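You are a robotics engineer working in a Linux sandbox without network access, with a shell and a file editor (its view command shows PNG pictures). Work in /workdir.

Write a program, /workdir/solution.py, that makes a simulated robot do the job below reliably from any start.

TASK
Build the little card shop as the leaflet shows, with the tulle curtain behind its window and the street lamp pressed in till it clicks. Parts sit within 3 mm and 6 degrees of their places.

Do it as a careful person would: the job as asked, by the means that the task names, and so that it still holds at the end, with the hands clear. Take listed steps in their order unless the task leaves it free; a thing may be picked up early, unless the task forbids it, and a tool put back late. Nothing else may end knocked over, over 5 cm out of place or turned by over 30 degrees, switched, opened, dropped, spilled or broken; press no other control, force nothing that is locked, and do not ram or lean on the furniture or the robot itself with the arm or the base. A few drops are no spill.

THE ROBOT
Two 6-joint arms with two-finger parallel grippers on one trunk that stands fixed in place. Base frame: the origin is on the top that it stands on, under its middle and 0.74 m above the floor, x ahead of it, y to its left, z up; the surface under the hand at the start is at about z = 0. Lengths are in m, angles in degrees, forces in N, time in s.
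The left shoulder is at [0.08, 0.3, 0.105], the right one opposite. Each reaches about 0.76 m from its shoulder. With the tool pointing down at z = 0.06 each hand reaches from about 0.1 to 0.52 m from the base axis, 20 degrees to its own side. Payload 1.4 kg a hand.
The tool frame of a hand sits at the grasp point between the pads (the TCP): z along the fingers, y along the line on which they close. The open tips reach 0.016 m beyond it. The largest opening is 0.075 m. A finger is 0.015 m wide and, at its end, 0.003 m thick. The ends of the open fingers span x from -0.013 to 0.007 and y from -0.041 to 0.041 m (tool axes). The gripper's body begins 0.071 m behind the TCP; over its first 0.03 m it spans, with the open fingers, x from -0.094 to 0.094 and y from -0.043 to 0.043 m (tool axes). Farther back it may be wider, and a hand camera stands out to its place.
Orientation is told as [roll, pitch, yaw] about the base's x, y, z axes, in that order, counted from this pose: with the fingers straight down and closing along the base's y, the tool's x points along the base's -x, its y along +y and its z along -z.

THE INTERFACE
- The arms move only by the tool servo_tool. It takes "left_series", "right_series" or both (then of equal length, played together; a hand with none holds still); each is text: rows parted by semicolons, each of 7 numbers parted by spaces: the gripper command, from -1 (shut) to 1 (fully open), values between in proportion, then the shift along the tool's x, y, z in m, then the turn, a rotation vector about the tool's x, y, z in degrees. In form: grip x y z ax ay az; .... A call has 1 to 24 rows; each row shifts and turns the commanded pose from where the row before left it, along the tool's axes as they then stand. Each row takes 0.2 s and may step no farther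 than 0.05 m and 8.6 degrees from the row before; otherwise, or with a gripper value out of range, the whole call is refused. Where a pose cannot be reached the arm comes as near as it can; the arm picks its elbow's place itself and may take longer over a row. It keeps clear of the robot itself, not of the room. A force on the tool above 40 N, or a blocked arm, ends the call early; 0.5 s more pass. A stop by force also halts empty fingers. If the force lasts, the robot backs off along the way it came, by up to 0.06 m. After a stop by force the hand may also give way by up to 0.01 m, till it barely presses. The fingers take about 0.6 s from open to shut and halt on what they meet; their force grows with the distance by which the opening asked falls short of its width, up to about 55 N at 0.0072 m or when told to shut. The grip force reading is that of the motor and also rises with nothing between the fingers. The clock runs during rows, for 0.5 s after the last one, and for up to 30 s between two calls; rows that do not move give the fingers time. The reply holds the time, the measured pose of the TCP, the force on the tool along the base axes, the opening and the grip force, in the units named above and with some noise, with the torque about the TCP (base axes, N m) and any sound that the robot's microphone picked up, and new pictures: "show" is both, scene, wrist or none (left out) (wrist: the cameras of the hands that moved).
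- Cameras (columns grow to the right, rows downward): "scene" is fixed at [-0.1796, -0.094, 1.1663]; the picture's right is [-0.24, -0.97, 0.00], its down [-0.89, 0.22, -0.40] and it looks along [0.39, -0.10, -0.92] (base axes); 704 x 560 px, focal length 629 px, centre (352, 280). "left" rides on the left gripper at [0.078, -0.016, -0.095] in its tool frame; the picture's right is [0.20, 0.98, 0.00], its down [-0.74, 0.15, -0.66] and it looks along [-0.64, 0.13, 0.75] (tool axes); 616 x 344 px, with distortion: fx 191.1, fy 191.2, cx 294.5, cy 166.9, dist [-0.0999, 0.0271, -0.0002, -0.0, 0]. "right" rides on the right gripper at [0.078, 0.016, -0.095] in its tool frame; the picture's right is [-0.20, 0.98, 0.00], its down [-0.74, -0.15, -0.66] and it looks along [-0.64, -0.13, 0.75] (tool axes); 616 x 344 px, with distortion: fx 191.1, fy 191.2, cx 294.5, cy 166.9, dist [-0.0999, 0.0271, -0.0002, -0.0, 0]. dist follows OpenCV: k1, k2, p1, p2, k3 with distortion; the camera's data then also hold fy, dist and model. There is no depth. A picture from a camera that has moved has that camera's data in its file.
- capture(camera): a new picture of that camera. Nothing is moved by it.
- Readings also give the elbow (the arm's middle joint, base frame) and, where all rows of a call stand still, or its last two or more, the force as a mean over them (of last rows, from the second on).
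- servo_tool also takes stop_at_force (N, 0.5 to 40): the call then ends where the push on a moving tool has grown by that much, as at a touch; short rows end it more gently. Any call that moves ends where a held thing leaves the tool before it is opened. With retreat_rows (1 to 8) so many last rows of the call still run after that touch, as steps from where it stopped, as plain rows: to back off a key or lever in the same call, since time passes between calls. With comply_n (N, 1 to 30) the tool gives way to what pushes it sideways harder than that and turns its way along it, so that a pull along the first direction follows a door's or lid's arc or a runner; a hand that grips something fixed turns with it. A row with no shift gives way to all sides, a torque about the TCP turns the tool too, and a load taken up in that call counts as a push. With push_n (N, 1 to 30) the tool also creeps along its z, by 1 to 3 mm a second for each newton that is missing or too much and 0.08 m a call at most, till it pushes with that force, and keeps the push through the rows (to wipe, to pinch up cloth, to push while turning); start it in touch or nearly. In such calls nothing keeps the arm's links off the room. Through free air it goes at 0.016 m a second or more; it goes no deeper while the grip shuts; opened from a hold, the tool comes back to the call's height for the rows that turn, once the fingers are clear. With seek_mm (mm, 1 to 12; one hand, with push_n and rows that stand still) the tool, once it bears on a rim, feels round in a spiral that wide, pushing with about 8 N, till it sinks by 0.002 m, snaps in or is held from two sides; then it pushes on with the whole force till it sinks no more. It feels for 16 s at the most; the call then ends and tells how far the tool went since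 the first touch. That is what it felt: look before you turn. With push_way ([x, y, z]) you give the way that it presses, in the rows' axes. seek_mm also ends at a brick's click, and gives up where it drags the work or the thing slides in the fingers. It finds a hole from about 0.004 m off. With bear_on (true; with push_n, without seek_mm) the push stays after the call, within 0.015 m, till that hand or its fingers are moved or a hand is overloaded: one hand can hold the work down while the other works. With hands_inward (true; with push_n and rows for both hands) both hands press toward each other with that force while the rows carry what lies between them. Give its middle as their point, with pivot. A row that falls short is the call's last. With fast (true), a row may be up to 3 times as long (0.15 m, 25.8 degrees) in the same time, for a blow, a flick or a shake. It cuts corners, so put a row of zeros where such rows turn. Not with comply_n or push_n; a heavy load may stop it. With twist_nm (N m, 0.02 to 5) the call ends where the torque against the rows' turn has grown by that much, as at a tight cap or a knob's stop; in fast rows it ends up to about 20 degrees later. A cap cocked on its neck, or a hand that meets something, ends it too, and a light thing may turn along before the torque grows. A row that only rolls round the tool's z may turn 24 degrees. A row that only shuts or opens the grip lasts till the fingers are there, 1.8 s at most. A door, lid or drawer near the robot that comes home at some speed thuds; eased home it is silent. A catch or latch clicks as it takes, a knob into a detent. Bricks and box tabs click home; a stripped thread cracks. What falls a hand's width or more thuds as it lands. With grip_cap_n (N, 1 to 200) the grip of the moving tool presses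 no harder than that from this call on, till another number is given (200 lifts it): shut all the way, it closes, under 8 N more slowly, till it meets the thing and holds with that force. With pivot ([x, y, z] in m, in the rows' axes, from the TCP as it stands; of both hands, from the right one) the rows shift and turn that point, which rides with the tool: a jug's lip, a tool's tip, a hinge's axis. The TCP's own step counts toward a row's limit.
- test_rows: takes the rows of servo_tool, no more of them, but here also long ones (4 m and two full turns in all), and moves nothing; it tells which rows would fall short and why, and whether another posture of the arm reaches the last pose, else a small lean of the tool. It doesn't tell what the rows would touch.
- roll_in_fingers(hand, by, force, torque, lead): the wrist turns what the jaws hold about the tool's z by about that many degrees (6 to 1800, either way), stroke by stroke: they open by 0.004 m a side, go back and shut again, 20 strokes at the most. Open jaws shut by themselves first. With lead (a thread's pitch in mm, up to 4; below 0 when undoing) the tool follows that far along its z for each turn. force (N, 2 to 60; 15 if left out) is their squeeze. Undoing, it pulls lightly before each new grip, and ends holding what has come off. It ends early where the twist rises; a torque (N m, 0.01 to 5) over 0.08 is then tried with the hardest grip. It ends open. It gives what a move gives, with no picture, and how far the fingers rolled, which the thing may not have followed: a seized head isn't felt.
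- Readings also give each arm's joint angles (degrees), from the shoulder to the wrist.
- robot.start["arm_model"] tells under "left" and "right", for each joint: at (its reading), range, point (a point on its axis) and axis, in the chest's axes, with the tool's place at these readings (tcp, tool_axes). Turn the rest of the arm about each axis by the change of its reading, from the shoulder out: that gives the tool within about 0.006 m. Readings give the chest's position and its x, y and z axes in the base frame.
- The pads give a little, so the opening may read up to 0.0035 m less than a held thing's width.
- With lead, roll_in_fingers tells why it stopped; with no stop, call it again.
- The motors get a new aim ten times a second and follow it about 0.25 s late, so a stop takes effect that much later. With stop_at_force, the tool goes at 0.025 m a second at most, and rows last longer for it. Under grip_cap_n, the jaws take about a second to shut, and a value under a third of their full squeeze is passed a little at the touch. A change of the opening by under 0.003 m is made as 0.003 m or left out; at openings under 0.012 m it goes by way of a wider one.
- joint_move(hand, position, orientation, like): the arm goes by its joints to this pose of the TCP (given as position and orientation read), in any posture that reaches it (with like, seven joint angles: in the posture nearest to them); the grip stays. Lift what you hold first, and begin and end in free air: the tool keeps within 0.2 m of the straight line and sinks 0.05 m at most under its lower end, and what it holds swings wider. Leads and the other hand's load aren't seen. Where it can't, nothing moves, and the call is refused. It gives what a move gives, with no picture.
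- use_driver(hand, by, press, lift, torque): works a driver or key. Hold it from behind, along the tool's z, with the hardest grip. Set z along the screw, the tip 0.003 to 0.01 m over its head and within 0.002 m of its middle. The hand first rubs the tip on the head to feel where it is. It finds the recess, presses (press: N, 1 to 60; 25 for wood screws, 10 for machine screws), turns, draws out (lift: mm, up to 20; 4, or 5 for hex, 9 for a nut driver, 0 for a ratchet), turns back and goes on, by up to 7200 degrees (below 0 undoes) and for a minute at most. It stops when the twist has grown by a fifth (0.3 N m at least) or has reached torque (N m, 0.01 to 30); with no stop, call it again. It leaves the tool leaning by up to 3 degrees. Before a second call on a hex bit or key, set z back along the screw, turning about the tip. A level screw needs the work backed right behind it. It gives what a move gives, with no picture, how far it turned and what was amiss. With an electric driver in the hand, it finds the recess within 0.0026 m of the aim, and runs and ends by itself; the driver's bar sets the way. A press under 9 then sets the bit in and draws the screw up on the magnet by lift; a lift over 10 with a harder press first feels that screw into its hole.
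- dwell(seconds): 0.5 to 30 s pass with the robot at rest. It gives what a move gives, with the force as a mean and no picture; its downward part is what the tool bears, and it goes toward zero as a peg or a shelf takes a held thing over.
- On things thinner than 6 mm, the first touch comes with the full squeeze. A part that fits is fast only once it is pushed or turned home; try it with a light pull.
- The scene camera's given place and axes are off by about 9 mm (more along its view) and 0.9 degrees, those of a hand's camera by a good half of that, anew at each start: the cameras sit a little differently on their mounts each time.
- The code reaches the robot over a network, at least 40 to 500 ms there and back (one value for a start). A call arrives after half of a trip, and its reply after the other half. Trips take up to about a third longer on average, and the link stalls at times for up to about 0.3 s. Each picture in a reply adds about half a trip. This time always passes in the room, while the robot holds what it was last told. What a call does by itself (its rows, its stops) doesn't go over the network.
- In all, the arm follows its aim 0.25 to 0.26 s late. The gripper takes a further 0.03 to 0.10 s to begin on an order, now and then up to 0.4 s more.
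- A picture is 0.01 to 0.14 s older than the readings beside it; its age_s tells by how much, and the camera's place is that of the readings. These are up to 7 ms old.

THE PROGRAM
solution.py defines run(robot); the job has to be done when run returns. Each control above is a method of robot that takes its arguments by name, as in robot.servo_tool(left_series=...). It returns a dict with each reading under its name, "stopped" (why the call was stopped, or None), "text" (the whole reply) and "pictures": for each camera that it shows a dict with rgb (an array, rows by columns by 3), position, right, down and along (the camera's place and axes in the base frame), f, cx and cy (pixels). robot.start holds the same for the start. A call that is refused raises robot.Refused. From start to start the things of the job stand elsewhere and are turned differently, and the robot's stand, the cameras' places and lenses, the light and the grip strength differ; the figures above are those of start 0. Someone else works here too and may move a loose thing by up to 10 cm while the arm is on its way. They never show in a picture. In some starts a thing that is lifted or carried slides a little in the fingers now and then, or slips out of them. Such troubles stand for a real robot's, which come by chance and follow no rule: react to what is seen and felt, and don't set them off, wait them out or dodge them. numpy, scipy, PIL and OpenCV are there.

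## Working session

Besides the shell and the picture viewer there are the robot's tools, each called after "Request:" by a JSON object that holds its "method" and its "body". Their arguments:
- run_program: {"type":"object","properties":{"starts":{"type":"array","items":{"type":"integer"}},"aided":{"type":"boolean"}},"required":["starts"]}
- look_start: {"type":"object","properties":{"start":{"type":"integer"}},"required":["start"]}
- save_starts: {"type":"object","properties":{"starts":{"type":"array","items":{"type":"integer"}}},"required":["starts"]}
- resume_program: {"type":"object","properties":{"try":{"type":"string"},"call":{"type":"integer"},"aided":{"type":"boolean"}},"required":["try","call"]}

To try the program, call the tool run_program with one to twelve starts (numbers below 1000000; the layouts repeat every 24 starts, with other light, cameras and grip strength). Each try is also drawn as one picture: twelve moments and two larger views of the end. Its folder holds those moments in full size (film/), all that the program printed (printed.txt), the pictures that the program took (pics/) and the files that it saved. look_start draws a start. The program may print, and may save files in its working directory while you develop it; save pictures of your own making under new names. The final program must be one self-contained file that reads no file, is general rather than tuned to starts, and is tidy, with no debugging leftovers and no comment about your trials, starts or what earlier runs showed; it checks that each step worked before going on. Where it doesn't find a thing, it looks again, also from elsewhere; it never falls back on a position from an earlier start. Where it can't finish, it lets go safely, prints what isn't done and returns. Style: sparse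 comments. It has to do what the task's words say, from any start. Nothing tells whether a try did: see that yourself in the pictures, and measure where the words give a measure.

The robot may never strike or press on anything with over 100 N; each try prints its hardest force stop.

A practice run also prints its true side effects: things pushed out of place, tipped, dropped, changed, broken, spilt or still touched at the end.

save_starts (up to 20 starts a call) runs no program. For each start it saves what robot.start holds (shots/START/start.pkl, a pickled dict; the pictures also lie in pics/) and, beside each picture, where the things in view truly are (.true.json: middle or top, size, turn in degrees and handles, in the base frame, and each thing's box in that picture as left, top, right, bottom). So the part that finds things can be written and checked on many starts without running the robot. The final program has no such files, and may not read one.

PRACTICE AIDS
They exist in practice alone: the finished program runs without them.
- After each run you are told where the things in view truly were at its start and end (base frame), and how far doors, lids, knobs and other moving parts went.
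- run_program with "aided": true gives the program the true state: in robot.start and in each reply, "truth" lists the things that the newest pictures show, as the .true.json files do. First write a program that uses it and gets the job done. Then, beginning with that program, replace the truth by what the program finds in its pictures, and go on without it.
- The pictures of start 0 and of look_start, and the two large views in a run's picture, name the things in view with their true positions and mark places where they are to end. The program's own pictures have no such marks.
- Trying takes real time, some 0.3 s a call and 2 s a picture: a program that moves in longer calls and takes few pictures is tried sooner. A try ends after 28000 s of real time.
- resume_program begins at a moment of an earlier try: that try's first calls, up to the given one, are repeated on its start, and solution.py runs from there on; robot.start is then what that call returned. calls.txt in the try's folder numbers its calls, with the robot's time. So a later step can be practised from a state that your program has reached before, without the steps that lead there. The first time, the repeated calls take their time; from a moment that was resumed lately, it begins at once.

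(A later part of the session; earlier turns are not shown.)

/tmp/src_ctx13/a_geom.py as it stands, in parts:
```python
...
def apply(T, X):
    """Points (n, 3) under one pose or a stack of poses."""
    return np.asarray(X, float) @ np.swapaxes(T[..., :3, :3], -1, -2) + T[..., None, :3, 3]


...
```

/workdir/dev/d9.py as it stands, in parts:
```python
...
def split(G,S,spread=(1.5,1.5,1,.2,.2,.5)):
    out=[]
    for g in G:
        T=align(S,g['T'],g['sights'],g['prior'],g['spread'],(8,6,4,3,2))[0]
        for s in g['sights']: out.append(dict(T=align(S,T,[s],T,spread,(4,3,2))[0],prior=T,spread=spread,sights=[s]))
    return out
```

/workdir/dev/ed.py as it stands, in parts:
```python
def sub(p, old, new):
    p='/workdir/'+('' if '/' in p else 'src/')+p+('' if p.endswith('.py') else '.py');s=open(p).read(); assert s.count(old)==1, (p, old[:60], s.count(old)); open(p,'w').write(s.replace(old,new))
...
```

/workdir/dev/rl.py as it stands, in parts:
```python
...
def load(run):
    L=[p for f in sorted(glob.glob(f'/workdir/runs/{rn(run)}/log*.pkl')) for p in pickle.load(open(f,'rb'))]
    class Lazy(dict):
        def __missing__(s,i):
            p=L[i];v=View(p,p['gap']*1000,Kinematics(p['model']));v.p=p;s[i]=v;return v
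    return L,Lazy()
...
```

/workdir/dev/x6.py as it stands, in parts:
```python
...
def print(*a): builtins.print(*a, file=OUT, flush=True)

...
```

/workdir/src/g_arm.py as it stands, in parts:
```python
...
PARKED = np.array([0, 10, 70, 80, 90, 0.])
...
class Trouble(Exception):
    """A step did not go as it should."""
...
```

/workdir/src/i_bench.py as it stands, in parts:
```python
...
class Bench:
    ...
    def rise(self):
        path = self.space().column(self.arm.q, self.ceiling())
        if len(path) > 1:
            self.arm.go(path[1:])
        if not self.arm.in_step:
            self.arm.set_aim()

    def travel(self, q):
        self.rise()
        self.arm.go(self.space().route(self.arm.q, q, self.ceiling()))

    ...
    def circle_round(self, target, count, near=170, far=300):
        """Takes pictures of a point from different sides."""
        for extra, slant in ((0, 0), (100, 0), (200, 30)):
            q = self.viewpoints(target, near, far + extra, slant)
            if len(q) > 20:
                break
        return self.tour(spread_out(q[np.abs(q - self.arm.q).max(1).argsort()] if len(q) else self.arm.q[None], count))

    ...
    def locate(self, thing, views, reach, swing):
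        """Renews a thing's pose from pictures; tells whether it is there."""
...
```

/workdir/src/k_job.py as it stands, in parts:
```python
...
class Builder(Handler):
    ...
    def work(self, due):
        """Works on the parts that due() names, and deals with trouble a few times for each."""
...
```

```bash
cd /workdir; cat src/k_job.py; cat dev/hook.py dev/x6.py; cat dev/sum.py
```

```text
# ---------------------------------------------------------------- the whole job

NO_WAY = np.inf, None, None


class Builder(Handler):
    """Decides on each move, checks that it worked, and puts right what did not."""

    def __init__(self, robot):
        super().__init__(robot)
        self.hindrances, self.roomy = {}, False

    def make_room(self):
        """Slides the plinth a little by a post where the arm's foot would keep the hand from a socket."""
        arm, steps = self.arm, SIDESTEPS[np.hypot(*SIDESTEPS.T) < 30]
        poses = shift(*steps.T) @ self.plinth.pose
        room = ARM_FOOT.distance(apply(poses, [outline.mean(0) for outline in SOCKETS]), 42.).min(1)
        best = (room + 10 * separation(PLINTH, poses, self.obstacles(self.plinth)).clip(max=4)).argmax()
        if room[best] < room[0] + 5:
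            return
        post = max(self.plinth.pose @ shift(*np.transpose(POSTS), 70), key=from_base)
        hands = post @ turn('z', range(0, 360, 90)) @ DOWN
        hand = hands[np.nanargmin(np.abs(arm.model.joints(hands)[:, 5]))]
        arm.opening = 40
        way = self.way_down(hand, hand[:3, 3])
        self.travel(way[0])
        self.track(self.plinth, [arm.look()])
        with contextlib.suppress(Trouble):
            arm.go(way, stop_at_force=15)
            arm.fingers(0)
            pull = shift(*steps[best] + 10 * unit(steps[best])) @ arm.pose
            arm.go(arm.model.joints(straight(arm.pose, pull, 3)), free=False, stop_at_force=15)
        arm.ease()
        arm.fingers(40)
        self.rise()
        self.plinth.put(poses[best])
        self.find(self.plinth)

    def hindrance(self, part, pose, depth, grasp, play):
        """The cost of getting to a part that sits so deep at a pose, with the fingers open by play, and away again."""
        arm, hand, breadth, around = self.arm, pose @ grasp, width(part, grasp), self.obstacles(part)
        laden = Space(arm.model, around, breadth + max(play, 11), (part.shape, inv(grasp)))
        empty = Space(arm.model, around + [(part.shape, pose)], breadth + max(play, 11))
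        try:
            for space, rise in ((laden, depth + 8), (empty, 0)):
                way = space.column(self.joints(shift(z=rise) @ hand, pose[:3, 3] + [0, 0, rise]), self.ceiling() + 12)
                if len(way) > 1 and space.clearance_between(way[:-1], way[1:]).min() < 1:
                    return np.inf
            if from_base(hand) > 200:
                return 0
            route = empty.route(arm.q, way[-1], self.ceiling())
        except NoWay:
            return np.inf
        if not self.load and abs(arm.opening - breadth - play) > 3:
            arm.fingers(breadth + play)
        return 20 * arm.falls_short(route, way[::-1])

    def choose(self, part, start, depth, site):
        """The best (cost, grasp, site) for carrying a part from start to a site."""
        best = NO_WAY
        for cost, grasp, turned in rank_grasps(self.arm.model, self.obstacles(part), part, start, depth, site):
            for pose, deep, play in ((start, depth, part.play), (turned.pose, site.depth, 0)):
                key = *(pose @ grasp).round(2).ravel(), play
                if cost < best[0] and key not in self.hindrances:
                    self.hindrances[key] = self.hindrance(part, pose, deep, grasp, play)
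                cost += self.hindrances.get(key, 0)
            if cost < best[0]:
                best = cost, grasp, turned
        return best

    def stations(self, part, slope=(0, 0, 0)):
        """Places at which a part can be set down for a new grasp; a slope favours one side of the table."""
        if part.slot:
            spots = sorted(grid(span(60, 15), span(112, 56), [RAIL_TOP]), key=lambda spot: math.dist(spot, part.slot.mouth))
            sites = [Site(self.rack, spot, part.slot.depth, turn('z', yaw))
                     for spot in spots for yaw in range(0, 360 // part.turns, 180)]
            free = separation(part.shape, np.array([site.pose for site in sites]), self.obstacles(part, self.rack)) > 8
            return list(itertools.compress(sites, free))
        reach = np.linalg.norm(TABLE[..., :2] - BASE[:2], axis=2)
        room = self.room_on_table(3, part.shape.high[0] + 90, part) - part.shape.high[0]
        score = room - 10 * np.maximum(45 - room, 0) - (reach - 320) ** 2 / 400 + TABLE @ slope
        score[(TABLE[..., 1] < -720) | (TABLE[..., 1] > -100) | (TABLE[..., 0] < 80)] = -np.inf
        spot = TABLE.reshape(-1, 3)[score.argmax()]
        across = turn('z', np.angle(complex(*(spot - BASE)[:2]), deg=True) + 90)
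        upright, *lying = attitudes(part.shape)
        poses = [turn('z', yaw) for yaw in np.arange(0, 1 if part.round else 360 / part.turns, 45)]
        poses += [turn('z', yaw) @ A for A in lying if tilt_of(A) < 135 for yaw in (0, 180, 90, 270)]
        return [Site(None, tuple(spot), 0, across @ A) for A in poses]

    def way_home(self, part, start, depth, stations, direct=True):
        """The first move, as (cost, grasp, site), of the best way home from start.

        Where the direct way is awkward, the part is set down at a station and gripped anew.
        """
        best = self.choose(part, start, depth, part.home) if direct and not by_tips(start) else NO_WAY
        for n, station in enumerate(stations):
            if best[0] < 8 + n / 8 or fallen(station.pose) and (best[0] < 20 or not fallen(start)):
                break
            cost, grasp, site = self.choose(part, start, depth, station)
            if cost + 3 < best[0]:
                further = [other for other in stations if fallen(station.pose) and not fallen(other.pose)]
                cost += self.way_home(part, station.pose, station.depth, further)[0]
            if cost + 3 < best[0]:
                best = cost + 3, grasp, site
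        return best

    def plan(self, part, away):
        self.hindrances = {}
        for slope in np.c_[[0, .3, .5, .5, .8]] * self.random.normal(size=(5, 3)):
            cost, grasp, site = self.way_home(part, part.pose, part.depth, self.stations(part, slope), not away)
            if site:
                self.cost = cost
                return grasp, site
        raise NoWay('no grasp will do')

    def refuge(self, *preferred):
        """The best place for the part in the hand, as it is held: a preferred site or else a station."""
        part, grasp = self.load, inv(self.load.local)
        stations = [site.turned(angle) for site in self.stations(part) if not fallen(site.local)
                    for angle in np.arange(0, 360, 360 / part.turns)]
        for sites in (preferred, stations):
            costs = [site_cost(self.arm.model, self.obstacles(), part, site.pose, grasp[None], site.depth + 4, 11)[0]
                     for site in sites]
            for k in np.argsort(costs + self.random.uniform(0, 1, len(costs))):
                if np.isfinite(costs[k]) and not self.hindrance(part, sites[k].pose, sites[k].depth, grasp, 0):
                    return sites[k]
        return self.site

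    def fetch(self, part, away=False):
        """Picks a part up; a card that only leans in its place is set upright there."""
        grasp, self.site = self.plan(part, away)
        if part.shape is ROOF and self.site.host:
            over = shift(z=30) @ self.site.pose
            self.travel(self.way_down(over @ grasp, over[:3, 3])[0])
            self.track(self.plinth, [self.arm.look()])
        depth, self.grasp = part.depth, grasp
        here = part.home.turned(yaw_of(inv(part.home.pose) @ part.pose))
        if part.shape in CARDS and not away and np.abs(here.pose - part.pose).max() < .1:
            self.site = here
            self.close_on(part, grasp, self.straddle)
            self.settle()
        else:
            self.close_on(part, grasp, self.reach_for)
            self.lift(depth)

    def covers(self, part):
        """The parts that have been set in after a part and keep the hand from it."""
        later = self.parts[self.parts.index(part) + 1:]
        return [other for other in later if other.seated and other.shape in (FRONT_WALL, ROOF, CHIMNEY, SIGN)]

    def inspect(self, part):
        """Checks that a part stands upright where it was set; if not, notes how it stands."""
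        seen = part.pose if part.shape is LAMP else self.examine(part)
        if seen is None:
            return self.lose(part)
        off = vector(inv(part.pose) @ seen)
        strict = part.shape in CARDS and part.settings < 7 and not self.covers(part)
        if part.slot:
            part.sway = apply(frame(off), [(0, 0, part.shape.high[2])])[0, 1]
        if part.base is self.rack:
            part.put(part.pose @ shift(off[0]), self.rack)
        elif tilt_of(seen) > (3 if strict else 6) or np.abs(off[:3]).max() > 3:
            print(f'The {part.name} does not stand right; it is taken again.')
            part.seated, part.bias = False, np.clip(part.bias - .5 * np.sign(part.sway), -1.5, 1.5)
            if part.shape not in CARDS or np.abs(off[[0, 2, 4]]).max() > 3:
                part.put(part.pose @ frame(off * [1, 0, 1, 0, 1, 0]) if part.slot else seen, part.base)

    def lose(self, part):
        part.put(level(part.pose, 0))
        part.seated, part.dropped = False, True
        self.missing.append(part)

    def recover(self, trouble):
        """Gets the hand clear after trouble, and looks for what has gone astray."""
        arm, part = self.arm, self.load
        arm.ease()
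        if part and arm.gap < self.grip / 2:
            self.load = None
            self.lose(part)
        if not self.load and arm.opening == 0:
            arm.fingers(arm.gap + 11)
        if self.load and np.linalg.norm(self.offset()[:2]) < 12 and self.offset()[2] < self.site.depth:
            self.lower(self.site.depth + 6)
        self.rise()
        self.look_for_missing()
        if self.load:
            self.site = self.refuge(self.site) if isinstance(trouble, Astray) else self.refuge()

    def look_for_missing(self):
        while self.missing:
            self.find(self.missing[-1])
            self.roomy &= self.missing[-1] is not self.plinth
            self.missing = [thing for thing in self.missing if thing is not self.missing[-1]]

    def advance(self, part):
        """Takes the next step with a part."""
        if self.missing:
            self.look_for_missing()
        elif self.load:
            self.set_in()
        elif self.unchecked:
            self.inspect(part)
            self.unchecked.remove(part)
        elif self.shaken and part.shape in (FRONT_WALL, ROOF):
            self.unchecked, self.shaken = [card for card in self.parts if card.seated and card.shape in CARDS], False
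        elif not self.roomy and not any(other.seated and other.slot for other in self.parts):
            self.roomy = True
            self.make_room()
        elif self.covers(part):
            self.fetch(self.covers(part)[-1], away=True)
        else:
            self.fetch(part)

    def due(self):
        """The part to be worked on next, or None when all is done."""
        return next(filter(None, [self.load, *self.unchecked, *(part for part in self.parts if not part.seated)]), None)

    def work(self, due):
        """Works on the parts that due() names, and deals with trouble a few times for each."""
        troubles, pending = [], None
        for _ in range(250):
            part = due()
            if not part:
                return
            try:
                if pending:
                    self.recover(pending)
                    pending = None
                else:
                    self.grasp = self.grasp if self.load else None
                    self.advance(part)
            except Trouble as trouble:
                print(f'Trouble with the {part.name}: {trouble}.')
                troubles, pending = troubles + [part], trouble
                if isinstance(trouble, Astray):
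                    self.missing.append(trouble.thing)
                if self.grasp is not None:
                    part.failures.append(self.grasp)
                if troubles.count(part) > 6:
                    break
        raise Trouble(f'the {part.name} could not be set in')

    def let_go(self):
        """Sets down what the hand still holds, and gets the hand clear."""
        if self.load:
            self.missing = []
            with contextlib.suppress(Trouble):
                self.recover(None)
                self.work(lambda: self.load)
        if self.load:
            with contextlib.suppress(Trouble):
                self.arm.go([self.carry_to(shift(z=-h) @ self.load.pose) for h in np.arange(4, self.load.pose[2, 3] + 6, 4)],
                            free=False, stop_at_force=6)
            self.arm.fingers(self.grip + 11)
            self.load = None
        self.travel(PARKED)


def run(robot):
    builder = Builder(robot)
    try:
        builder.survey()
        builder.work(builder.due)
    except Exception as trouble:
        print(f'Stopping: {trouble}.')
        builder.let_go()
    undone = [part.name for part in builder.parts if not part.seated or part in builder.unchecked]
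    print(f'Not done: {", ".join(undone)}.' if undone else 'The shop is built.')


# ================================================================ dev
import pickle, time
np.set_printoptions(precision=2, suppress=True, linewidth=170)
LOG = []; TAG = ['']; TRUTH = {}
NAMES = {'counter': 'little shop counter', 'dress form': 'little dress form', 'lamp': 'little street lamp', 'roof': 'lattice roof',
         'chimney': 'brick chimney', 'left pot': 'little rose pot', 'right pot': 'little rose pot', 'curtain': 'tulle curtain',
         'rear wall': 'striped rear wall', 'left wall': 'short side wall', 'right wall': 'short side wall', 'gate': 'arched gate',
         'front wall': 'shop front wall', 'sign': 'roof sign', 'plinth': 'shop plinth'}
B = [None]


def note_truth(r):
    d = {}
    for t in r.get('truth') or []:
        T = shift(t['centre'][0] * 1000, t['centre'][1] * 1000, t['foot_top_z'][0] * 1000) @ turn('z', t['yaw'])
        if not any(np.linalg.norm(T - U) < 3 for U, _ in d.get(t['name'], [])):
            d.setdefault(t['name'], []).append((T, t))
    TRUTH.update(d)
    return d


def _look(self):
    r = self.robot.capture(camera='right'); p = dict(r['pictures']['right']); note_truth(r); b = B[0]
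    v = View(p, self.gap, self.model); v.index = len(LOG)
    p.update(tag=TAG[0], gap=self.gap / 1000, truth=r.get('truth'), q=self.q, aim=self.aim, model=self.model.values,
             things={t.name: (t.pose, t.local if t is b.load else None) for t in [b.plinth, b.rack] + b.parts if t.local is not None and (t.base is not b.rack or b.rack.local is not None)}, n=COUNT[0], site=b.site.pose if b.load else None, shown=getattr(b, 'shown', None))
    LOG.append(p)
    return v
Arm.look = _look


def true_in_plinth(name, near=None):
    P = TRUTH['shop plinth'][0][0]
    l = [(vector(inv(P) @ T)[[0, 1, 2, 5]], t['tilt']) for T, t in TRUTH.get(NAMES[name], [])]
    return l if near is None or not l else min(l, key=lambda x: np.linalg.norm(x[0][:2] - near[:2, 3]))


def extra(r):
    return [l[:230] for l in r['text'].split('\n') if not l.startswith(('left', 'chest', 'right_', 't:', 'truth', 'right joints'))]


CALLS = []; STATES = {}; RESUME = None; COUNT = [0]


class Spy:
    def __init__(self, robot): self._r = robot
    def __getattr__(self, k):
        f = getattr(self._r, k)
        if k not in ('servo_tool', 'capture', 'joint_move', 'dwell', 'test_rows'): return f
        def g(**kw):
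            COUNT[0] += 1
            r = f(**kw)
            if k not in ('capture', 'test_rows'):
                CALLS.append(dict(n=COUNT[0], kind=k, tag=TAG[0], t=r['t'], force=r['right_ft_force'], torque=r['right_wrist_torque'], gap=r['right_finger_gap'], extra=extra(r), stopped=r['stopped'],
                                  joints=r['right_joint angles'], opts={a: v for a, v in kw.items() if a != 'right_series'}))
                if r['stopped'] or CALLS[-1]['extra']: print('   !! call', COUNT[0], r['stopped'], CALLS[-1]['extra'])
            return r
        return g


_send = Arm.send
def _send2(self, path, **o):
    r = _send(self, path, **o); CALLS[-1].update(aim=self.aim.copy(), q=self.q.copy(), sag=self.sag.copy())
    return r
Arm.send = _send2


def snapshot(b):
    a = b.arm
    STATES[COUNT[0]] = pickle.loads(pickle.dumps(dict(n=COUNT[0], tag=TAG[0], model=a.model.values, arm={k: getattr(a, k) for k in ('aim', 'sag', 'opening', 'in_step')}, load=b.load and b.load.name,
        b={k: v for k, v in vars(b).items() if k in ('shown', 'grip', 'margin', 'grasp', 'twist', 'shaken')}, unchecked=[p.name for p in b.unchecked], imprint=vars(b.imprint) if b.load else None, flags={t.name: (t.seated, t.dropped, t.sway, t.bias, t.settings) for t in b.parts}, truth=TRUTH,
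        things={t.name: ('arm' if t.base is a else t.base and t.base.name, t.local) for t in [b.plinth, b.rack] + b.parts},
        site=b.load and (b.site.host and b.site.host.name, b.site.mouth, b.site.depth, b.site.attitude))))
    return COUNT[0]


def restore(b, S):
    a = b.arm; a.model = Kinematics(S['model']); vars(a).update(S['arm']); vars(b).update(S['b']); COUNT[0] = S['n']; TRUTH.update(S['truth'])
    by = {t.name: t for t in [b.plinth, b.rack] + b.parts}; by['arm'] = a; by[None] = None
    for n, (base, local) in S['things'].items(): by[n].base, by[n].local = by[base], local
    if S['site']: b.site = Site(by[S['site'][0]], *S['site'][1:])
    b.load = by[S['load']]; b.unchecked = [by[n] for n in S.get('unchecked', [])]
    for n, f in S['flags'].items(): by[n].seated, by[n].dropped, by[n].sway, by[n].bias, by[n].settings = f
    if b.load: b.imprint = Imprint.__new__(Imprint); vars(b.imprint).update(S['imprint'])


def save():
    for i in range(0, min(len(LOG), 500), 50): pickle.dump(LOG[i:i + 50], open('log%03d.pkl' % i, 'wb'))
    pickle.dump((CALLS, STATES), open('calls.pkl', 'wb'))

import builtins
def print(*a): builtins.print(*a, file=OUT, flush=True)

def wrap_print(name, show, cls=Builder, before=False):
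    f = getattr(cls, name)
    def g(self, *a, **k):
        if before: show(self, *a)
        r = f(self, *a, **k)
        if not before: show(self, *a)
        return r
    setattr(cls, name, g)
def rel(b): return vector(inv(b.site.pose) @ (b.load.pose if b.load else b.arm.pose))
def F(b): return b.arm.reply['right_ft_force']
def truth_of(b, part):
    if not TRUTH or 'shop plinth' not in TRUTH or part.base is b.rack: return ''
    want = inv(b.plinth.pose) @ part.home.pose; want[2, 3] -= 2.5 * (part.home.host is not b.plinth); t = true_in_plinth(part.name, want)
    return 'TRUE %s tilt %s' % (t[0] - vector(want)[[0, 1, 2, 5]], t[1]) if len(t) else ''
def show_load(b, v):
    d = getattr(b.imprint, 'dbg', None); b.imprint.dbg = None
    if d and d[1] > d[0] + .04: print('   load', len(LOG) - 1, '%.2f %.2f' % d[:2], d[2], 'SLID' if d[1] >= d[0] + .1 else '')
wrap_print('lower', lambda b, h: print('   lower %.0f' % h, rel(b), 'F', F(b)))
wrap_print('wedge', lambda b: print('   wedge', rel(b), 'F', F(b)))
wrap_print('straddle', lambda b, p, g: print('   straddle', vector(inv(p.pose @ g) @ b.arm.pose), p.bias))
wrap_print('check_load', show_load)
wrap_print('track_plinth', lambda b, v: print('   plinth', vector(b.plinth.pose)[[0, 1, 2, 5]], np.array(v.dbg).round(2)))
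wrap_print('locate', lambda b, t, *a: print('   locate', t.name, len(LOG) - 1, '%.2f' % b.support, vector(t.pose)[[0, 1, 2, 5]]))
wrap_print('search', lambda b, t, *a: print('   search', t.name, '%.2f %.2f' % b.found, '' if t.local is None else 'tilt %.0f' % tilt_of(t.pose)))
wrap_print('press', lambda a, p, f: print('   press', f, rel(B[0]), 'F', F(B[0])), Arm)
wrap_print('close_on', lambda b, p, g, r: print('==', p.name, 'cost %.1f' % b.cost, 'tilt %.0f' % np.degrees(np.arcsin(g[2, 0])), g[:3, 3], 'to', np.round(b.site.mouth), 'pic', len(LOG), 'call', COUNT[0]), before=True)
wrap_print('lift', lambda b, d: print('   gap %.1f force %.0f' % (b.arm.gap, b.arm.reply['right_grip_force']), 'call', snapshot(b)))
wrap_print('take', lambda b, p, g: print('   take', vector(b.shown @ g), vector(p.local @ g)))
wrap_print('examine', lambda b, p: print(' examine', p.name, '%.2f' % b.seen[0], b.seen[1].round(1), truth_of(b, p), 'pic', len(LOG), np.round(b.seen[2], 2)))
wrap_print('click_in', lambda b, l: (b.arm.look(), print(' clicked', truth_of(b, l))))
wrap_print('advance', lambda b, p: (TAG.__setitem__(0, p.name), snapshot(b)), before=True)
wrap_print('recover', lambda b, t: print(' recover', COUNT[0], len(LOG)), before=True)
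wrap_print('survey', lambda b: TAG.__setitem__(0, 'survey'), before=True)
_init = Builder.__init__
def _init2(self, robot):
    _init(self, robot); B[0] = self
    if RESUME: restore(self, RESUME); self.survey = lambda: None
Builder.__init__ = _init2
_run = run


def run(robot):
    global OUT; OUT = open('dev.txt', 'w')
    try:
        _run(Spy(robot)); B[0].arm.look(); import resource; print('t', B[0].arm.reply['t'], 'MB', resource.getrusage(0).ru_maxrss // 1024, 'cpu %.0f' % time.process_time())
    except Exception:
        import traceback; print('CRASH', traceback.format_exc())
    finally:
        save(); OUT.close()
import sys,glob,re
for f in sorted(glob.glob('/workdir/runs/%03d_*start*/dev.txt'%int(sys.argv[1]))):
    if len(sys.argv)>2 and f.split('start')[1].split('/')[0] not in sys.argv[2:]: continue
    t=open(f).read();out=[];last=None;name=''
    for l in t.split('\n'):
        if l.startswith('=='): name=l[3:].split(' cost')[0];tries=0;cur=len(out);out.append('')
        if re.match(r'   lower (-2|75|-4|2) ',l) and name:
            tries+=1
            if tries>2: out[cur]='%s x%d'%(name,tries)
        if 'SLID' in l: out.append('slid '+name+re.sub(' +',' ',l[l.index('['):-5]))
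        if '!! call' in l and 'snap' not in l and 'left the' not in l and 'stopped' not in l: out.append('!'+re.sub(r'.*\(row \d+: |.*\[','',l)[:22])
        m=re.match(r' (examine|clicked) ?(.*?) ?([\d.]+ \[.*?\])? ?TRUE \[(.*?)\] tilt (\d+)',l)
        if m:
            v=[float(x) for x in m[4].split()]
            if max(map(abs,v[:2]))>2.4 or abs(v[2])>1.6 or int(m[5])>3: out.append('BAD %s %s t%s'%(m[2] or 'lamp',[round(x) for x in v[:3]],m[5]))
        if l and not l.startswith((' ','==')): out.append(l.replace('Trouble with the ','T:').replace(' does not stand right; it is taken again.',' redo')[:90]);last=l
    o2=[]
    for o in out:
        if o and (not o2 or o2[-1]!=o): o2.append(o)
    print(f.split('/')[3][4:],' | '.join(o2))
```

```bash
cd /workdir; cp -r src /tmp/src_ctx14; grep -n "dbg\|self\.found\|self\.support\|self\.seen\|self\.shown\|self\.cost" src/*.py
sed -i -E '/(\.dbg \+?= |self\.found = |self\.support = |self\.seen = |self\.shown = |self\.cost = )/ s/$/  # dev/' src/*.py
grep -n "# dev" src/*.py | wc -l
cat > mk.sh <<'E'
#!/bin/bash
cd /workdir
if [ $# = 0 ]; then cat src/[a-y]_*.py | grep -v '# dev$' > solution.py; else cat src/[a-y]_*.py "$@" > solution.py; fi
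python -c "import solution" && wc -l solution.py
E
./mk.sh; python -m pyflakes solution.py 2>&1 | head; nproc; free -g | head -2; df -h /workdir | tail -1
```

```text
src/d_view.py:199:        self.dbg = still[0], scores.max(), slides[scores.argmax()]
src/e_board.py:129:    view.dbg = len(uv), scores[first], scores[first] - scores[second]
src/e_board.py:139:    view.dbg += len(uv), np.median(np.abs(fit.fun)) * 100
src/i_bench.py:215:        self.found = colour, support
src/i_bench.py:223:        self.support = support
src/i_bench.py:267:            view.dbg = support
src/i_bench.py:306:        self.seen = support, vector(inv(part.pose) @ T), len(views)
src/j_build.py:36:        self.shown = shown
src/k_job.py:114:                self.cost = cost
9
2057 solution.py
python3.13: No module named pyflakes
2
               total        used        free      shared  buff/cache   available
Mem:               3           0           3           0           0           3
/dev/vda        252G  9.9G   72G  13% /
```

Request:
{"method": "run_program", "body": {"starts": [55,56], "aided": false}}

```text
start 55: the program ran to its end; ended at 1151 s after 725 calls; force stops 0; side effects: none; picture: runs/053_start55/film.png
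truly, at the start (base frame, m): shop plinth middle [0.277, -0.409, 0.051], turned -91.0 degrees; striped rear wall middle [0.441, -0.2, 0.048], turned -90.0 degrees; short side wall middle [0.273, -0.24, 0.048], turned -90.0 degrees; short side wall middle [0.329, -0.16, 0.048], turned -90.0 degrees; shop front wall middle [0.385, -0.2, 0.048], turned -90.0 degrees; tulle curtain middle [0.217, -0.24, 0.045], turned -90.0 degrees; arched gate middle [0.215, -0.15, 0.04], turned -90.0 degrees; little dress form middle [0.254, -0.595, 0.035], turned 125.0 degrees; little shop counter middle [0.142, -0.502, 0.017], turned -58.0 degrees; little rose pot middle [0.352, -0.561, 0.016], turned -112.0 degrees; little rose pot middle [0.399, -0.486, 0.016], turned -54.0 degrees; lattice roof middle [0.365, -0.708, 0.023], turned -90.0 degrees; roof sign middle [0.271, -0.155, 0.024], turned -90.0 degrees; brick chimney middle [0.058, -0.53, 0.017], turned 61.0 degrees; little street lamp middle [0.219, -0.68, 0.038], turned 113.0 degrees; blue house page middle [0.37, 0.245, 0.005], turned -92.0 degrees
truly, at the end (base frame, m): shop plinth middle [0.277, -0.409, 0.051], turned -92.0 degrees; short side wall middle [0.3, -0.338, 0.058], turned 178.0 degrees; lattice roof middle [0.297, -0.41, 0.118], turned -91.0 degrees; roof sign middle [0.298, -0.394, 0.149], turned -91.0 degrees; brick chimney middle [0.297, -0.446, 0.148], turned 178.0 degrees; blue house page middle [0.37, 0.245, 0.005], turned -92.0 degrees; scrapbook leaflet middle [0.579, 0.38, 0.133], turned -90.0 degrees; back cover middle [0.23, 0.38, 0.035], turned -90.0 degrees; shop-front cover middle [0.218, 0.2, 0.006], turned -88.0 degrees; pink house page middle [0.37, 0.515, 0.005], turned -88.0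 degrees; slotted panel stand middle [0.327, -0.2, 0.009], turned -90.0 degrees; card shop leaflet middle [0.594, -0.425, 0.133], turned -89.0 degrees; brass thumb nut middle [0.27, 0.08, 0.006], turned 90.0 degrees; wooden spacer bead middle [0.218, 0.09, 0.005], turned 90.0 degrees; brass thumb nut middle [0.27, 0.024, 0.006], turned 90.0 degrees; wooden spacer bead middle [0.168, 0.09, 0.005], turned 90.0 degrees
The curtain does not stand right; it is taken again.
The shop is built.

start 56: the program ran to its end; ended at 1258 s after 796 calls; force stops 0; side effects: none; picture: runs/053_start56/film.png
truly, at the start (base frame, m): shop plinth middle [0.331, -0.431, 0.051], turned -6.0 degrees; striped rear wall middle [0.435, -0.175, 0.048], turned -90.0 degrees; short side wall middle [0.267, -0.215, 0.048], turned -90.0 degrees; short side wall middle [0.323, -0.135, 0.048], turned -90.0 degrees; shop front wall middle [0.379, -0.175, 0.048], turned -90.0 degrees; tulle curtain middle [0.211, -0.215, 0.045], turned -90.0 degrees; little dress form middle [0.099, -0.497, 0.035], turned -52.0 degrees; little shop counter middle [0.056, -0.584, 0.017], turned 4.0 degrees; little rose pot middle [0.355, -0.295, 0.016], turned -101.0 degrees; little rose pot middle [0.188, -0.522, 0.016], turned 76.0 degrees; lattice roof middle [0.381, -0.678, 0.023], turned -81.0 degrees; roof sign middle [0.266, -0.13, 0.024], turned -90.0 degrees; brick chimney middle [0.242, -0.647, 0.017], turned 78.0 degrees; little street lamp middle [0.158, -0.689, 0.038], turned 80.0 degrees; blue house page middle [0.37, 0.245, 0.005], turned -92.0 degrees; slotted panel stand middle [0.322, -0.175, 0.009], turned -90.0 degrees
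truly, at the end (base frame, m): shop plinth middle [0.331, -0.431, 0.051], turned -6.0 degrees; striped rear wall middle [0.338, -0.369, 0.058], turned 174.0 degrees; short side wall middle [0.262, -0.403, 0.058], turned 84.0 degrees; shop front wall middle [0.329, -0.452, 0.058], turned -6.0 degrees; tulle curtain middle [0.357, -0.441, 0.047], turned 173.0 degrees; arched gate middle [0.289, -0.465, 0.042], turned 175.0 degrees; little dress form middle [0.358, -0.419, 0.043], turned -87.0 degrees; little rose pot middle [0.331, -0.489, 0.024], turned 103.0 degrees; little rose pot middle [0.371, -0.493, 0.024], turned 130.0 degrees; lattice roof middle [0.334, -0.411, 0.118], turned -5.0 degrees; roof sign middle [0.318, -0.409, 0.149], turned 176.0 degrees; brick chimney middle [0.369, -0.414, 0.148], turned 175.0 degrees; little street lamp middle [0.246, -0.482, 0.046], turned -34.0 degrees; blue house page middle [0.37, 0.245, 0.005], turned -92.0 degrees; scrapbook leaflet middle [0.579, 0.38, 0.133], turned -90.0 degrees; back cover middle [0.23, 0.38, 0.035], turned -90.0 degrees
The curtain does not stand right; it is taken again.
The shop is built.
```

View /workdir/runs/053_start55/film.png

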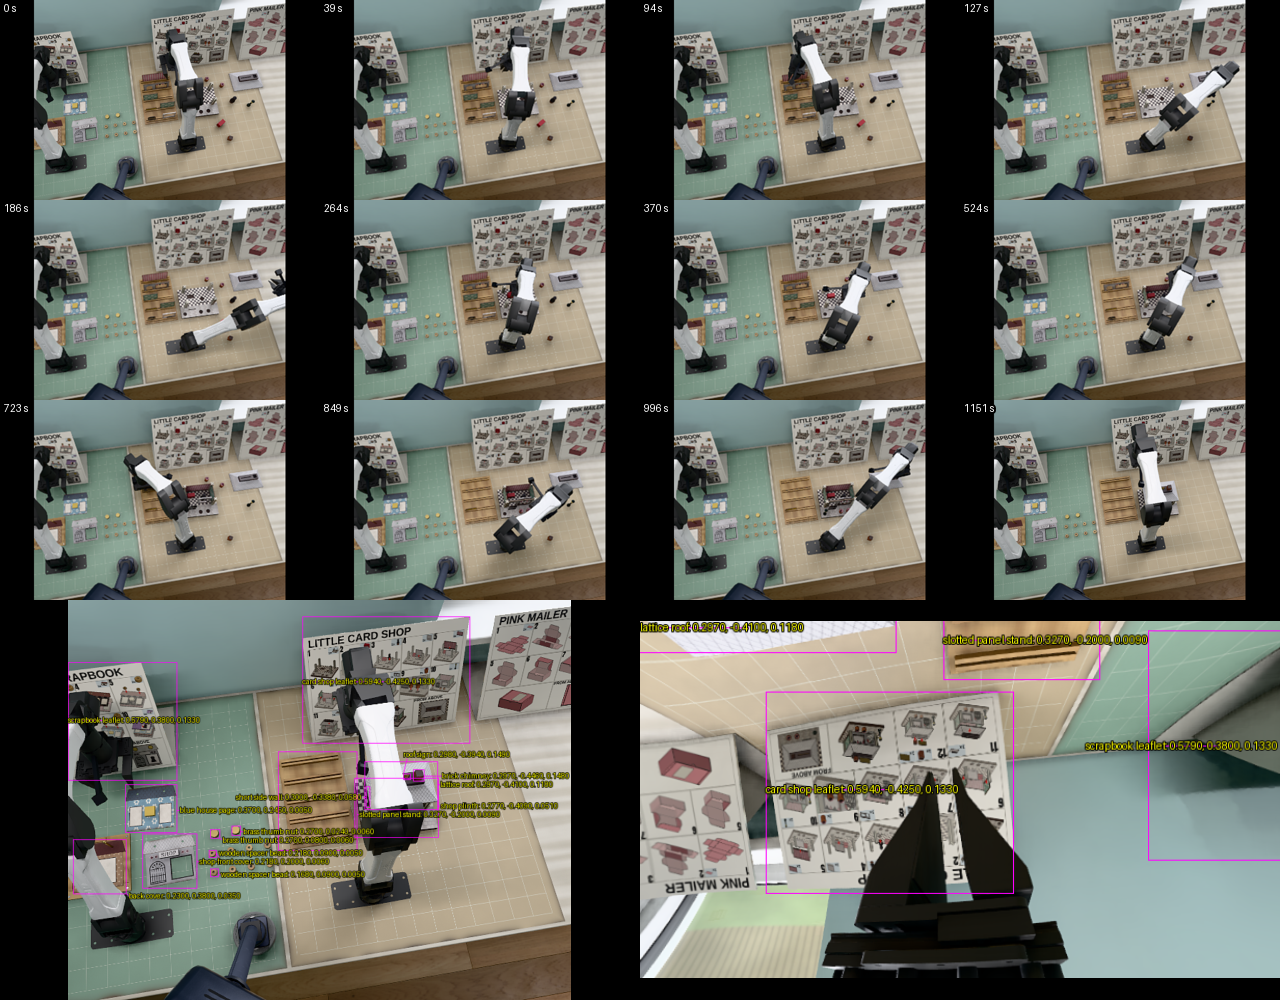

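```bash
cd /workdir; ls runs/053_start55 runs/053_start55/film; ls runs/053_start55/pics | head -5; ls runs/053_start55/pics | wc -l; cp solution.py /tmp/solution_run053.py
```

```text
runs/053_start55:
calls.txt
film
film.png
pics
printed.txt
solution.py

runs/053_start55/film:
00_0s.png
01_39s.png
02_94s.png
03_127s.png
04_186s.png
05_264s.png
06_370s.png
07_524s.png
08_723s.png
09_849s.png
10_996s.png
11_1151s.png
000_left.json
000_left.png
000_right.json
000_right.png
000_scene.json
366
```

```bash
cd /workdir; ls runs/053_start55/pics | grep -c true; cat dev/ed.py; cat dev/tmp/s1.py; cd dev; PYTHONPATH=. python tmp/s1.py | tail -30; python - <<'E'
import glob,json
for f in sorted(glob.glob('/workdir/shots/*/pics/*scene.true.json'),key=lambda f:int(f.split('/')[3])):
    d=json.load(open(f)); d=d if isinstance(d,list) else d.get('things',d)
    for t in d:
        if t['name']=='shop plinth': print(f.split('/')[3],[round(x*1000) for x in t['centre'][:2]],t['yaw'],end=' | ')
E
```

```text
0
def sub(p, old, new):
    p='/workdir/'+('' if '/' in p else 'src/')+p+('' if p.endswith('.py') else '.py');s=open(p).read(); assert s.count(old)==1, (p, old[:60], s.count(old)); open(p,'w').write(s.replace(old,new))
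def between(p, a, b, new):
    p='/workdir/'+('' if '/' in p else 'src/')+p+('' if p.endswith('.py') else '.py');s=open(p).read(); i=s.index(a); j=s.index(b, i) if b else len(s); open(p,'w').write(s[:i]+new+s[j:])
import glob,re
tot=0;n=0
for f in sorted(glob.glob('/workdir/runs/0*/dev.txt')+glob.glob('/workdir/runs/0[012]*/printed.txt')):
    t=open(f).read();c=len(re.findall(r'\n== ',t));tot+=c;n+=c>0
    for m in re.finditer(r'call (\d+) stopped in row (\d+)[^\n]*left the tool',t):
        pre=t[:m.start()];name=(re.findall(r'== (.*?) cost',pre) or ['?'])[-1]
        if name!='?': print(f.split('/')[3],name,'call',m[1],'row',m[2],'carry#',len(re.findall(r'\n== ',pre))+1,'| prev:',re.sub(' +',' ',pre.split('\n')[-2])[:50])
print(tot,n)
021_start0 roof call 551 row 5 carry# 13 | prev:  locate roof 138 0.62 [ 378.63 -727.29 1.76 74.61]
022_start7 sign call 562 row 10 carry# 15 | prev:  take [-0.41 0.12 0.34 0.03 0.11 -0.02] [-0.28 0. 
022_start9 counter call 106 row 8 carry# 2 | prev:  plinth [ 207.84 -431.42 0.35 85.38] [ 70. 341.14 
033_start17 rear wall call 217 row 6 carry# 5 | prev:  gap 1.9 force 58 call 216
034_start20 counter call 98 row 8 carry# 2 | prev:  take [ 0.37 -0.07 0.38 0.21 -0.23 0.01] [ 0.37 -0
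034_start20 counter call 808 row 9 carry# 30 | prev:  gap 37.1 force 57 call 804
034_start20 counter call 997 row 1 carry# 37 | prev:  load 264 0.08 0.51 [-1. 12.5 1. ] SLID
043_start36 lamp call 843 row 7 carry# 20 | prev:  take [-1.19 -0.44 -0.93 1.12 0.61 -0.07] [-1.19 -
047_start34 left pot call 435 row 5 carry# 10 | prev:  take [ 3.22 0.11 0.34 0.07 -0.22 -0. ] [ 3.22 0.1
049_start46 lamp call 724 row 1 carry# 12 | prev:  press 13 [ -1.67 0.89 27.92 177.58 -24.77 13.91] 
049_start59 lamp call 548 row 1 carry# 12 | prev:  press 18 [ -0.73 -2.66 28.28 177.31 23.37 2.11] F
050_start51 counter call 113 row 8 carry# 2 | prev:  plinth [ 190.92 -492.67 0.18 175.57] [ 62. 324.35
050_start59 lamp call 567 row 1 carry# 12 | prev:  press 18 [ -0.27 -1.53 28.71 177.81 23.12 0.9 ] F
051_start50 lamp call 584 row 2 carry# 11 | prev:  press 23 [ -2.17 -3.25 26.32 172.97 45.88 -0.11] 
052_start53 dress form call 237 row 4 carry# 6 | prev:  take [-0.26 0.7 0.64 1.46 -1.06 0.26] [-0.26 0.7 
1185 80
0 [283, -460] 77.0 | 1 [328, -378] -7.0 | 2 [256, -348] -97.0 | 3 [200, -493] 176.0 | 4 [337, -335] 175.0 | 5 [273, -293] -85.0 | 6 [285, -320] -90.0 | 7 [277, -409] -91.0 | 8 [331, -431] -6.0 | 9 [214, -430] 85.0 | 10 [335, -303] -83.0 | 11 [132, -477] -176.0 | 12 [334, -369] 99.0 | 13 [293, -381] 180.0 | 14 [300, -352] 84.0 | 15 [282, -385] 8.0 | 16 [332, -299] -14.0 | 17 [279, -433] -88.0 | 18 [285, -320] -90.0 | 19 [258, -393] -95.0 | 20 [258, -311] 70.0 | 21 [324, -297] -29.0 | 22 [349, -503] -67.0 | 23 [155, -528] -172.0 | 24 [283, -460] 77.0 | 25 [328, -378] -7.0 | 26 [256, -348] -97.0 | 27 [200, -493] 176.0 | 
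```

```bash
cd /workdir/dev; PYTHONPATH=. python - <<'E'
from ed import *
sub('k_job','''    def let_go(self):''','''    def review(self):
        """Steps back and looks at the finished shop from its front."""
        views = self.circle_round(apply(self.plinth.pose, [(0, -26, 72)])[0], 2, 240, 340)
        if not self.locate(self.plinth, views, 3, 2):
            raise Trouble('the shop does not look as it should')

    def let_go(self):''')
sub('k_job','''            self.load = None
        self.travel(PARKED)''','''            self.load = None
        self.rise()''')
sub('k_job','''        builder.work(builder.due)
''','''        builder.work(builder.due)
        builder.review()
        print('The shop is built.')
''')
sub('k_job','''    print(f'Not done: {", ".join(undone)}.' if undone else 'The shop is built.')''','''    if undone:
        print(f'Not done: {", ".join(undone)}.')''')
E
cd ..; sed -i 's/PARKED/FOLDED/' src/*.py; ./mk.sh dev/hook.py dev/x6.py; cat dev/off.py dev/rl.py; cat dev/x7.py
```

```text
2219 solution.py
"""offline builder from a logged picture or snapshot"""
from rl import *
class Fake:
    start=pickle.load(open('/workdir/shots/0/start.pkl','rb'))
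    def servo_tool(self,**k): return dict(self.start,stopped=None,text="")
    def test_rows(self,**k): return {'text':'ok'}
def from_pic(p):
    b=Builder(Fake());b.margin=14;b.arm.model=Kinematics(p['model']);b.arm.q=b.arm.aim=p['q'];b.arm.gap=b.arm.opening=p['gap']*1000
    th=p['things'];b.plinth.put(th['plinth'][0]);b.rack.put(th['rack'][0])
    for t in b.parts:
        T,loc=th[t.name]
        if loc is not None: t.base,t.local,b.load=b.arm,loc,t
        elif np.linalg.norm((T-t.home.pose)[:3,3])<12: t.put(T,t.home.host);t.seated=True
        elif t.slot and abs(T[2,3]-6)<3: t.put(T,b.rack)
        else: t.put(T)
    b.by={t.name:t for t in b.parts}
    return b
def from_state(run,n):
    S=pickle.load(open(f'/workdir/runs/{rn(run)}/calls.pkl','rb'))[1];S=S[min(S,key=lambda k:abs(k-n))]
    b=Builder(Fake());a=b.arm;b.margin=14;a.model=Kinematics(S['model']);vars(a).update(S['arm']);a.q=a.aim
    by={t.name:t for t in [b.plinth,b.rack]+b.parts};b.by=dict(by);by['arm']=a;by[None]=None
    for n,(base,local) in S['things'].items(): by[n].base,by[n].local=by[base],local
    b.load=by[S['load']]
    for n,f in S['flags'].items(): by[n].seated,by[n].dropped=f[:2]
    return b
from lib import *
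def rn(run):
    a=run.strip('/').split('_');return glob.glob('/workdir/runs/%03d_*%s'%(int(a[0]),'start'+a[1].replace('start','') if len(a)>1 else ''))[0].split('/')[-1]
def load(run):
    L=[p for f in sorted(glob.glob(f'/workdir/runs/{rn(run)}/log*.pkl')) for p in pickle.load(open(f,'rb'))]
    class Lazy(dict):
        def __missing__(s,i):
            p=L[i];v=View(p,p['gap']*1000,Kinematics(p['model']));v.p=p;s[i]=v;return v
    return L,Lazy()
def calls(run): return pickle.load(open(f'/workdir/runs/{rn(run)}/calls.pkl','rb'))[0]
_pl=Thing('plinth',PLINTH);KIT={p.name:p for p in kit(_pl,Thing('rack',RACK))};SH={n:p.shape for n,p in KIT.items()};SH.update(plinth=PLINTH,rack=RACK)
def scr(v,*but): return [v.fingers]+[(SH[n],T) for n,(T,_) in v.p['things'].items() if n not in but]
def whole(v,names,S=2.9):
    pts=[]
    for n,col in zip(names,[(0,255,0),(255,0,255),(0,255,255),(255,255,0)]*4):
        T=v.p['things'][n][0];p,_=v.outline(SH[n],T,scr(v,n));pts.append((v.pixel(apply(inv(v.camera)@T,p)),col))
    return zoom(v,np.array([[0,0],[615,343]]),S=S,pad=0,pts=pts)
NAMES = {'counter': 'little shop counter', 'dress form': 'little dress form', 'lamp': 'little street lamp', 'roof': 'lattice roof',
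         'chimney': 'brick chimney', 'left pot': 'little rose pot', 'right pot': 'little rose pot', 'curtain': 'tulle curtain',
         'rear wall': 'striped rear wall', 'left wall': 'short side wall', 'right wall': 'short side wall', 'gate': 'arched gate',
         'front wall': 'shop front wall', 'sign': 'roof sign', 'plinth': 'shop plinth'}
def tr(p,name): return [t for t in p['truth'] or [] if t['name']==NAMES[name]]
def true_centre(p,name):
    """true centre of the held part in my world, by way of the plinth"""
    P=tr(p,'plinth');t=tr(p,name)
    if not P or not t: return None
    t=max(t,key=lambda t:t['centre'][2]);P=P[0];Pt=shift(P['centre'][0]*1000,P['centre'][1]*1000,0)@turn('z',P['yaw'])
    return apply(p['things']['plinth'][0]@inv(Pt),[np.array(t['centre'])*1000])[0]
def episodes(L):
    out={}
    for i,p in enumerate(L):
        if p['tag'] in KIT: out.setdefault(p['tag'],[]).append(i)
    return out
def true_local(L,V,name,idx):
    """true centre in the hand frame"""
    c=[apply(inv(V[i].hand),[true_centre(L[i],name)])[0] for i in idx if L[i]['things'][name][1] is not None and i>=idx[0]+5 and true_centre(L[i],name) is not None]
    return np.mean(c,0) if c else None
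SURVEYS=['020_start%d/'%s for s in (1,2,3,4,9,11,14,16,18,21,22,23)]
def survey(run):
    """views re-placed with the calibrated model, and true poses in my world"""
    L=pickle.load(open(glob.glob(f'/workdir/runs/{run}log.pkl')[0],'rb'));m=Kinematics(L[19]['model'])
    V=[View(p,p['gap']*1000,m) for p in L[:19]];T={}
    for p in L[:20]:
        for t in p['truth'] or []:
            U=shift(t['centre'][0]*1000,t['centre'][1]*1000,t['foot_top_z'][0]*1000)@turn('z',t['yaw'])
            l=T.setdefault(t['name'],[]);k=[i for i,W in enumerate(l) if np.linalg.norm(W-U)<3]
            if not k: l.append(U)
    P=L[19]['things']['plinth'][0];Q=T['shop plinth'][-1]
    a=np.angle(complex(*(P[:2,3]-BASE[:2]))/complex(*(Q[:2,3]-BASE[:2])),deg=True);A=shift(*BASE)@turn('z',a)@shift(*-BASE);A=P@inv(Q)
    out={n:[A@U for U in T.get(NAMES[n],[])] for n in NAMES}
    out['rack']=[A@level(T['shop front wall'][0],0)@shift(0,-56)];out['plinth']=[P]
    return V,out,m

# drop injection
DROP = {'counter', 'dress form', 'left pot', 'right pot', 'lamp', 'roof', 'chimney'}
ARMED = [None]; PHASE = ['']; RNG = [None]
def phase(name, label, cls=Builder):
    f = getattr(cls, name)
    def g(self, *a, **k):
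        if RNG[0] is None: RNG[0] = np.random.default_rng(int(abs(self.arm.q.sum()) * 1000))
        if name == 'lift' and self.load.name in DROP:
            DROP.discard(self.load.name); ARMED[0] = RNG[0].choice(['lift', 'lift', 'line_up']), 0
            ARMED[0] = [ARMED[0][0], 1 if ARMED[0][0] == 'lift' else int(RNG[0].random() < .4)]
        PHASE[0] = label
        try: return f(self, *a, **k)
        finally: PHASE[0] = ''
    setattr(cls, name, g)
phase('lift', 'lift'); phase('line_up', 'line_up')
_send3 = Arm.send
def _send4(self, path, **o):
    path = np.reshape(path, (-1, 6))
    if ARMED[0] and ARMED[0][0] == PHASE[0] and (len(path) > 2 or PHASE[0] == 'lift'):
        ARMED[0][1] -= 1
        if ARMED[0][1] < 0:
            ARMED[0] = None; k = int(RNG[0].integers(len(path) // 3, len(path)))
            _send3(self, path[:k + 1]); b = B[0]
            print('DROP', b.load.name, PHASE[0], b.load.pose[:3, 3].round(0))
            self.opening = self.gap + 6; _send3(self, self.aim); self.opening = 0; _send3(self, self.aim)
            raise Trouble('dropped')
    return _send3(self, path, **o)
Arm.send = _send4
_work = Builder.work
def _work2(self, due):
    for _ in range(6):
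        try: return _work(self, due)
        except Trouble as t:
            part = due(); print('GIVE UP', t)
            if self.load or part.name == 'roof': raise
            self.missing, self.unchecked = [], []; self.parts.remove(part); self.recover(None)
Builder.work = _work2
_find = Builder.find
def _find2(self, thing):
    try: _find(self, thing)
    finally:
        if thing.name in NAMES and TRUTH.get(NAMES[thing.name]):
            t = min((t for _, t in TRUTH[NAMES[thing.name]]), key=lambda t: np.linalg.norm(np.array(t['centre']) * 1000 - thing.middle))
            c = apply(self.plinth.pose @ inv(TRUTH['shop plinth'][0][0]), [np.array(t['centre']) * 1000])[0]
            print('FOUND off %.0f z %.0f/%.0f tilt %.0f/%d pic %d' % (np.linalg.norm(c - thing.middle), thing.middle[2], c[2], tilt_of(thing.pose), t['tilt'], len(LOG)))
Builder.find = _find2
```

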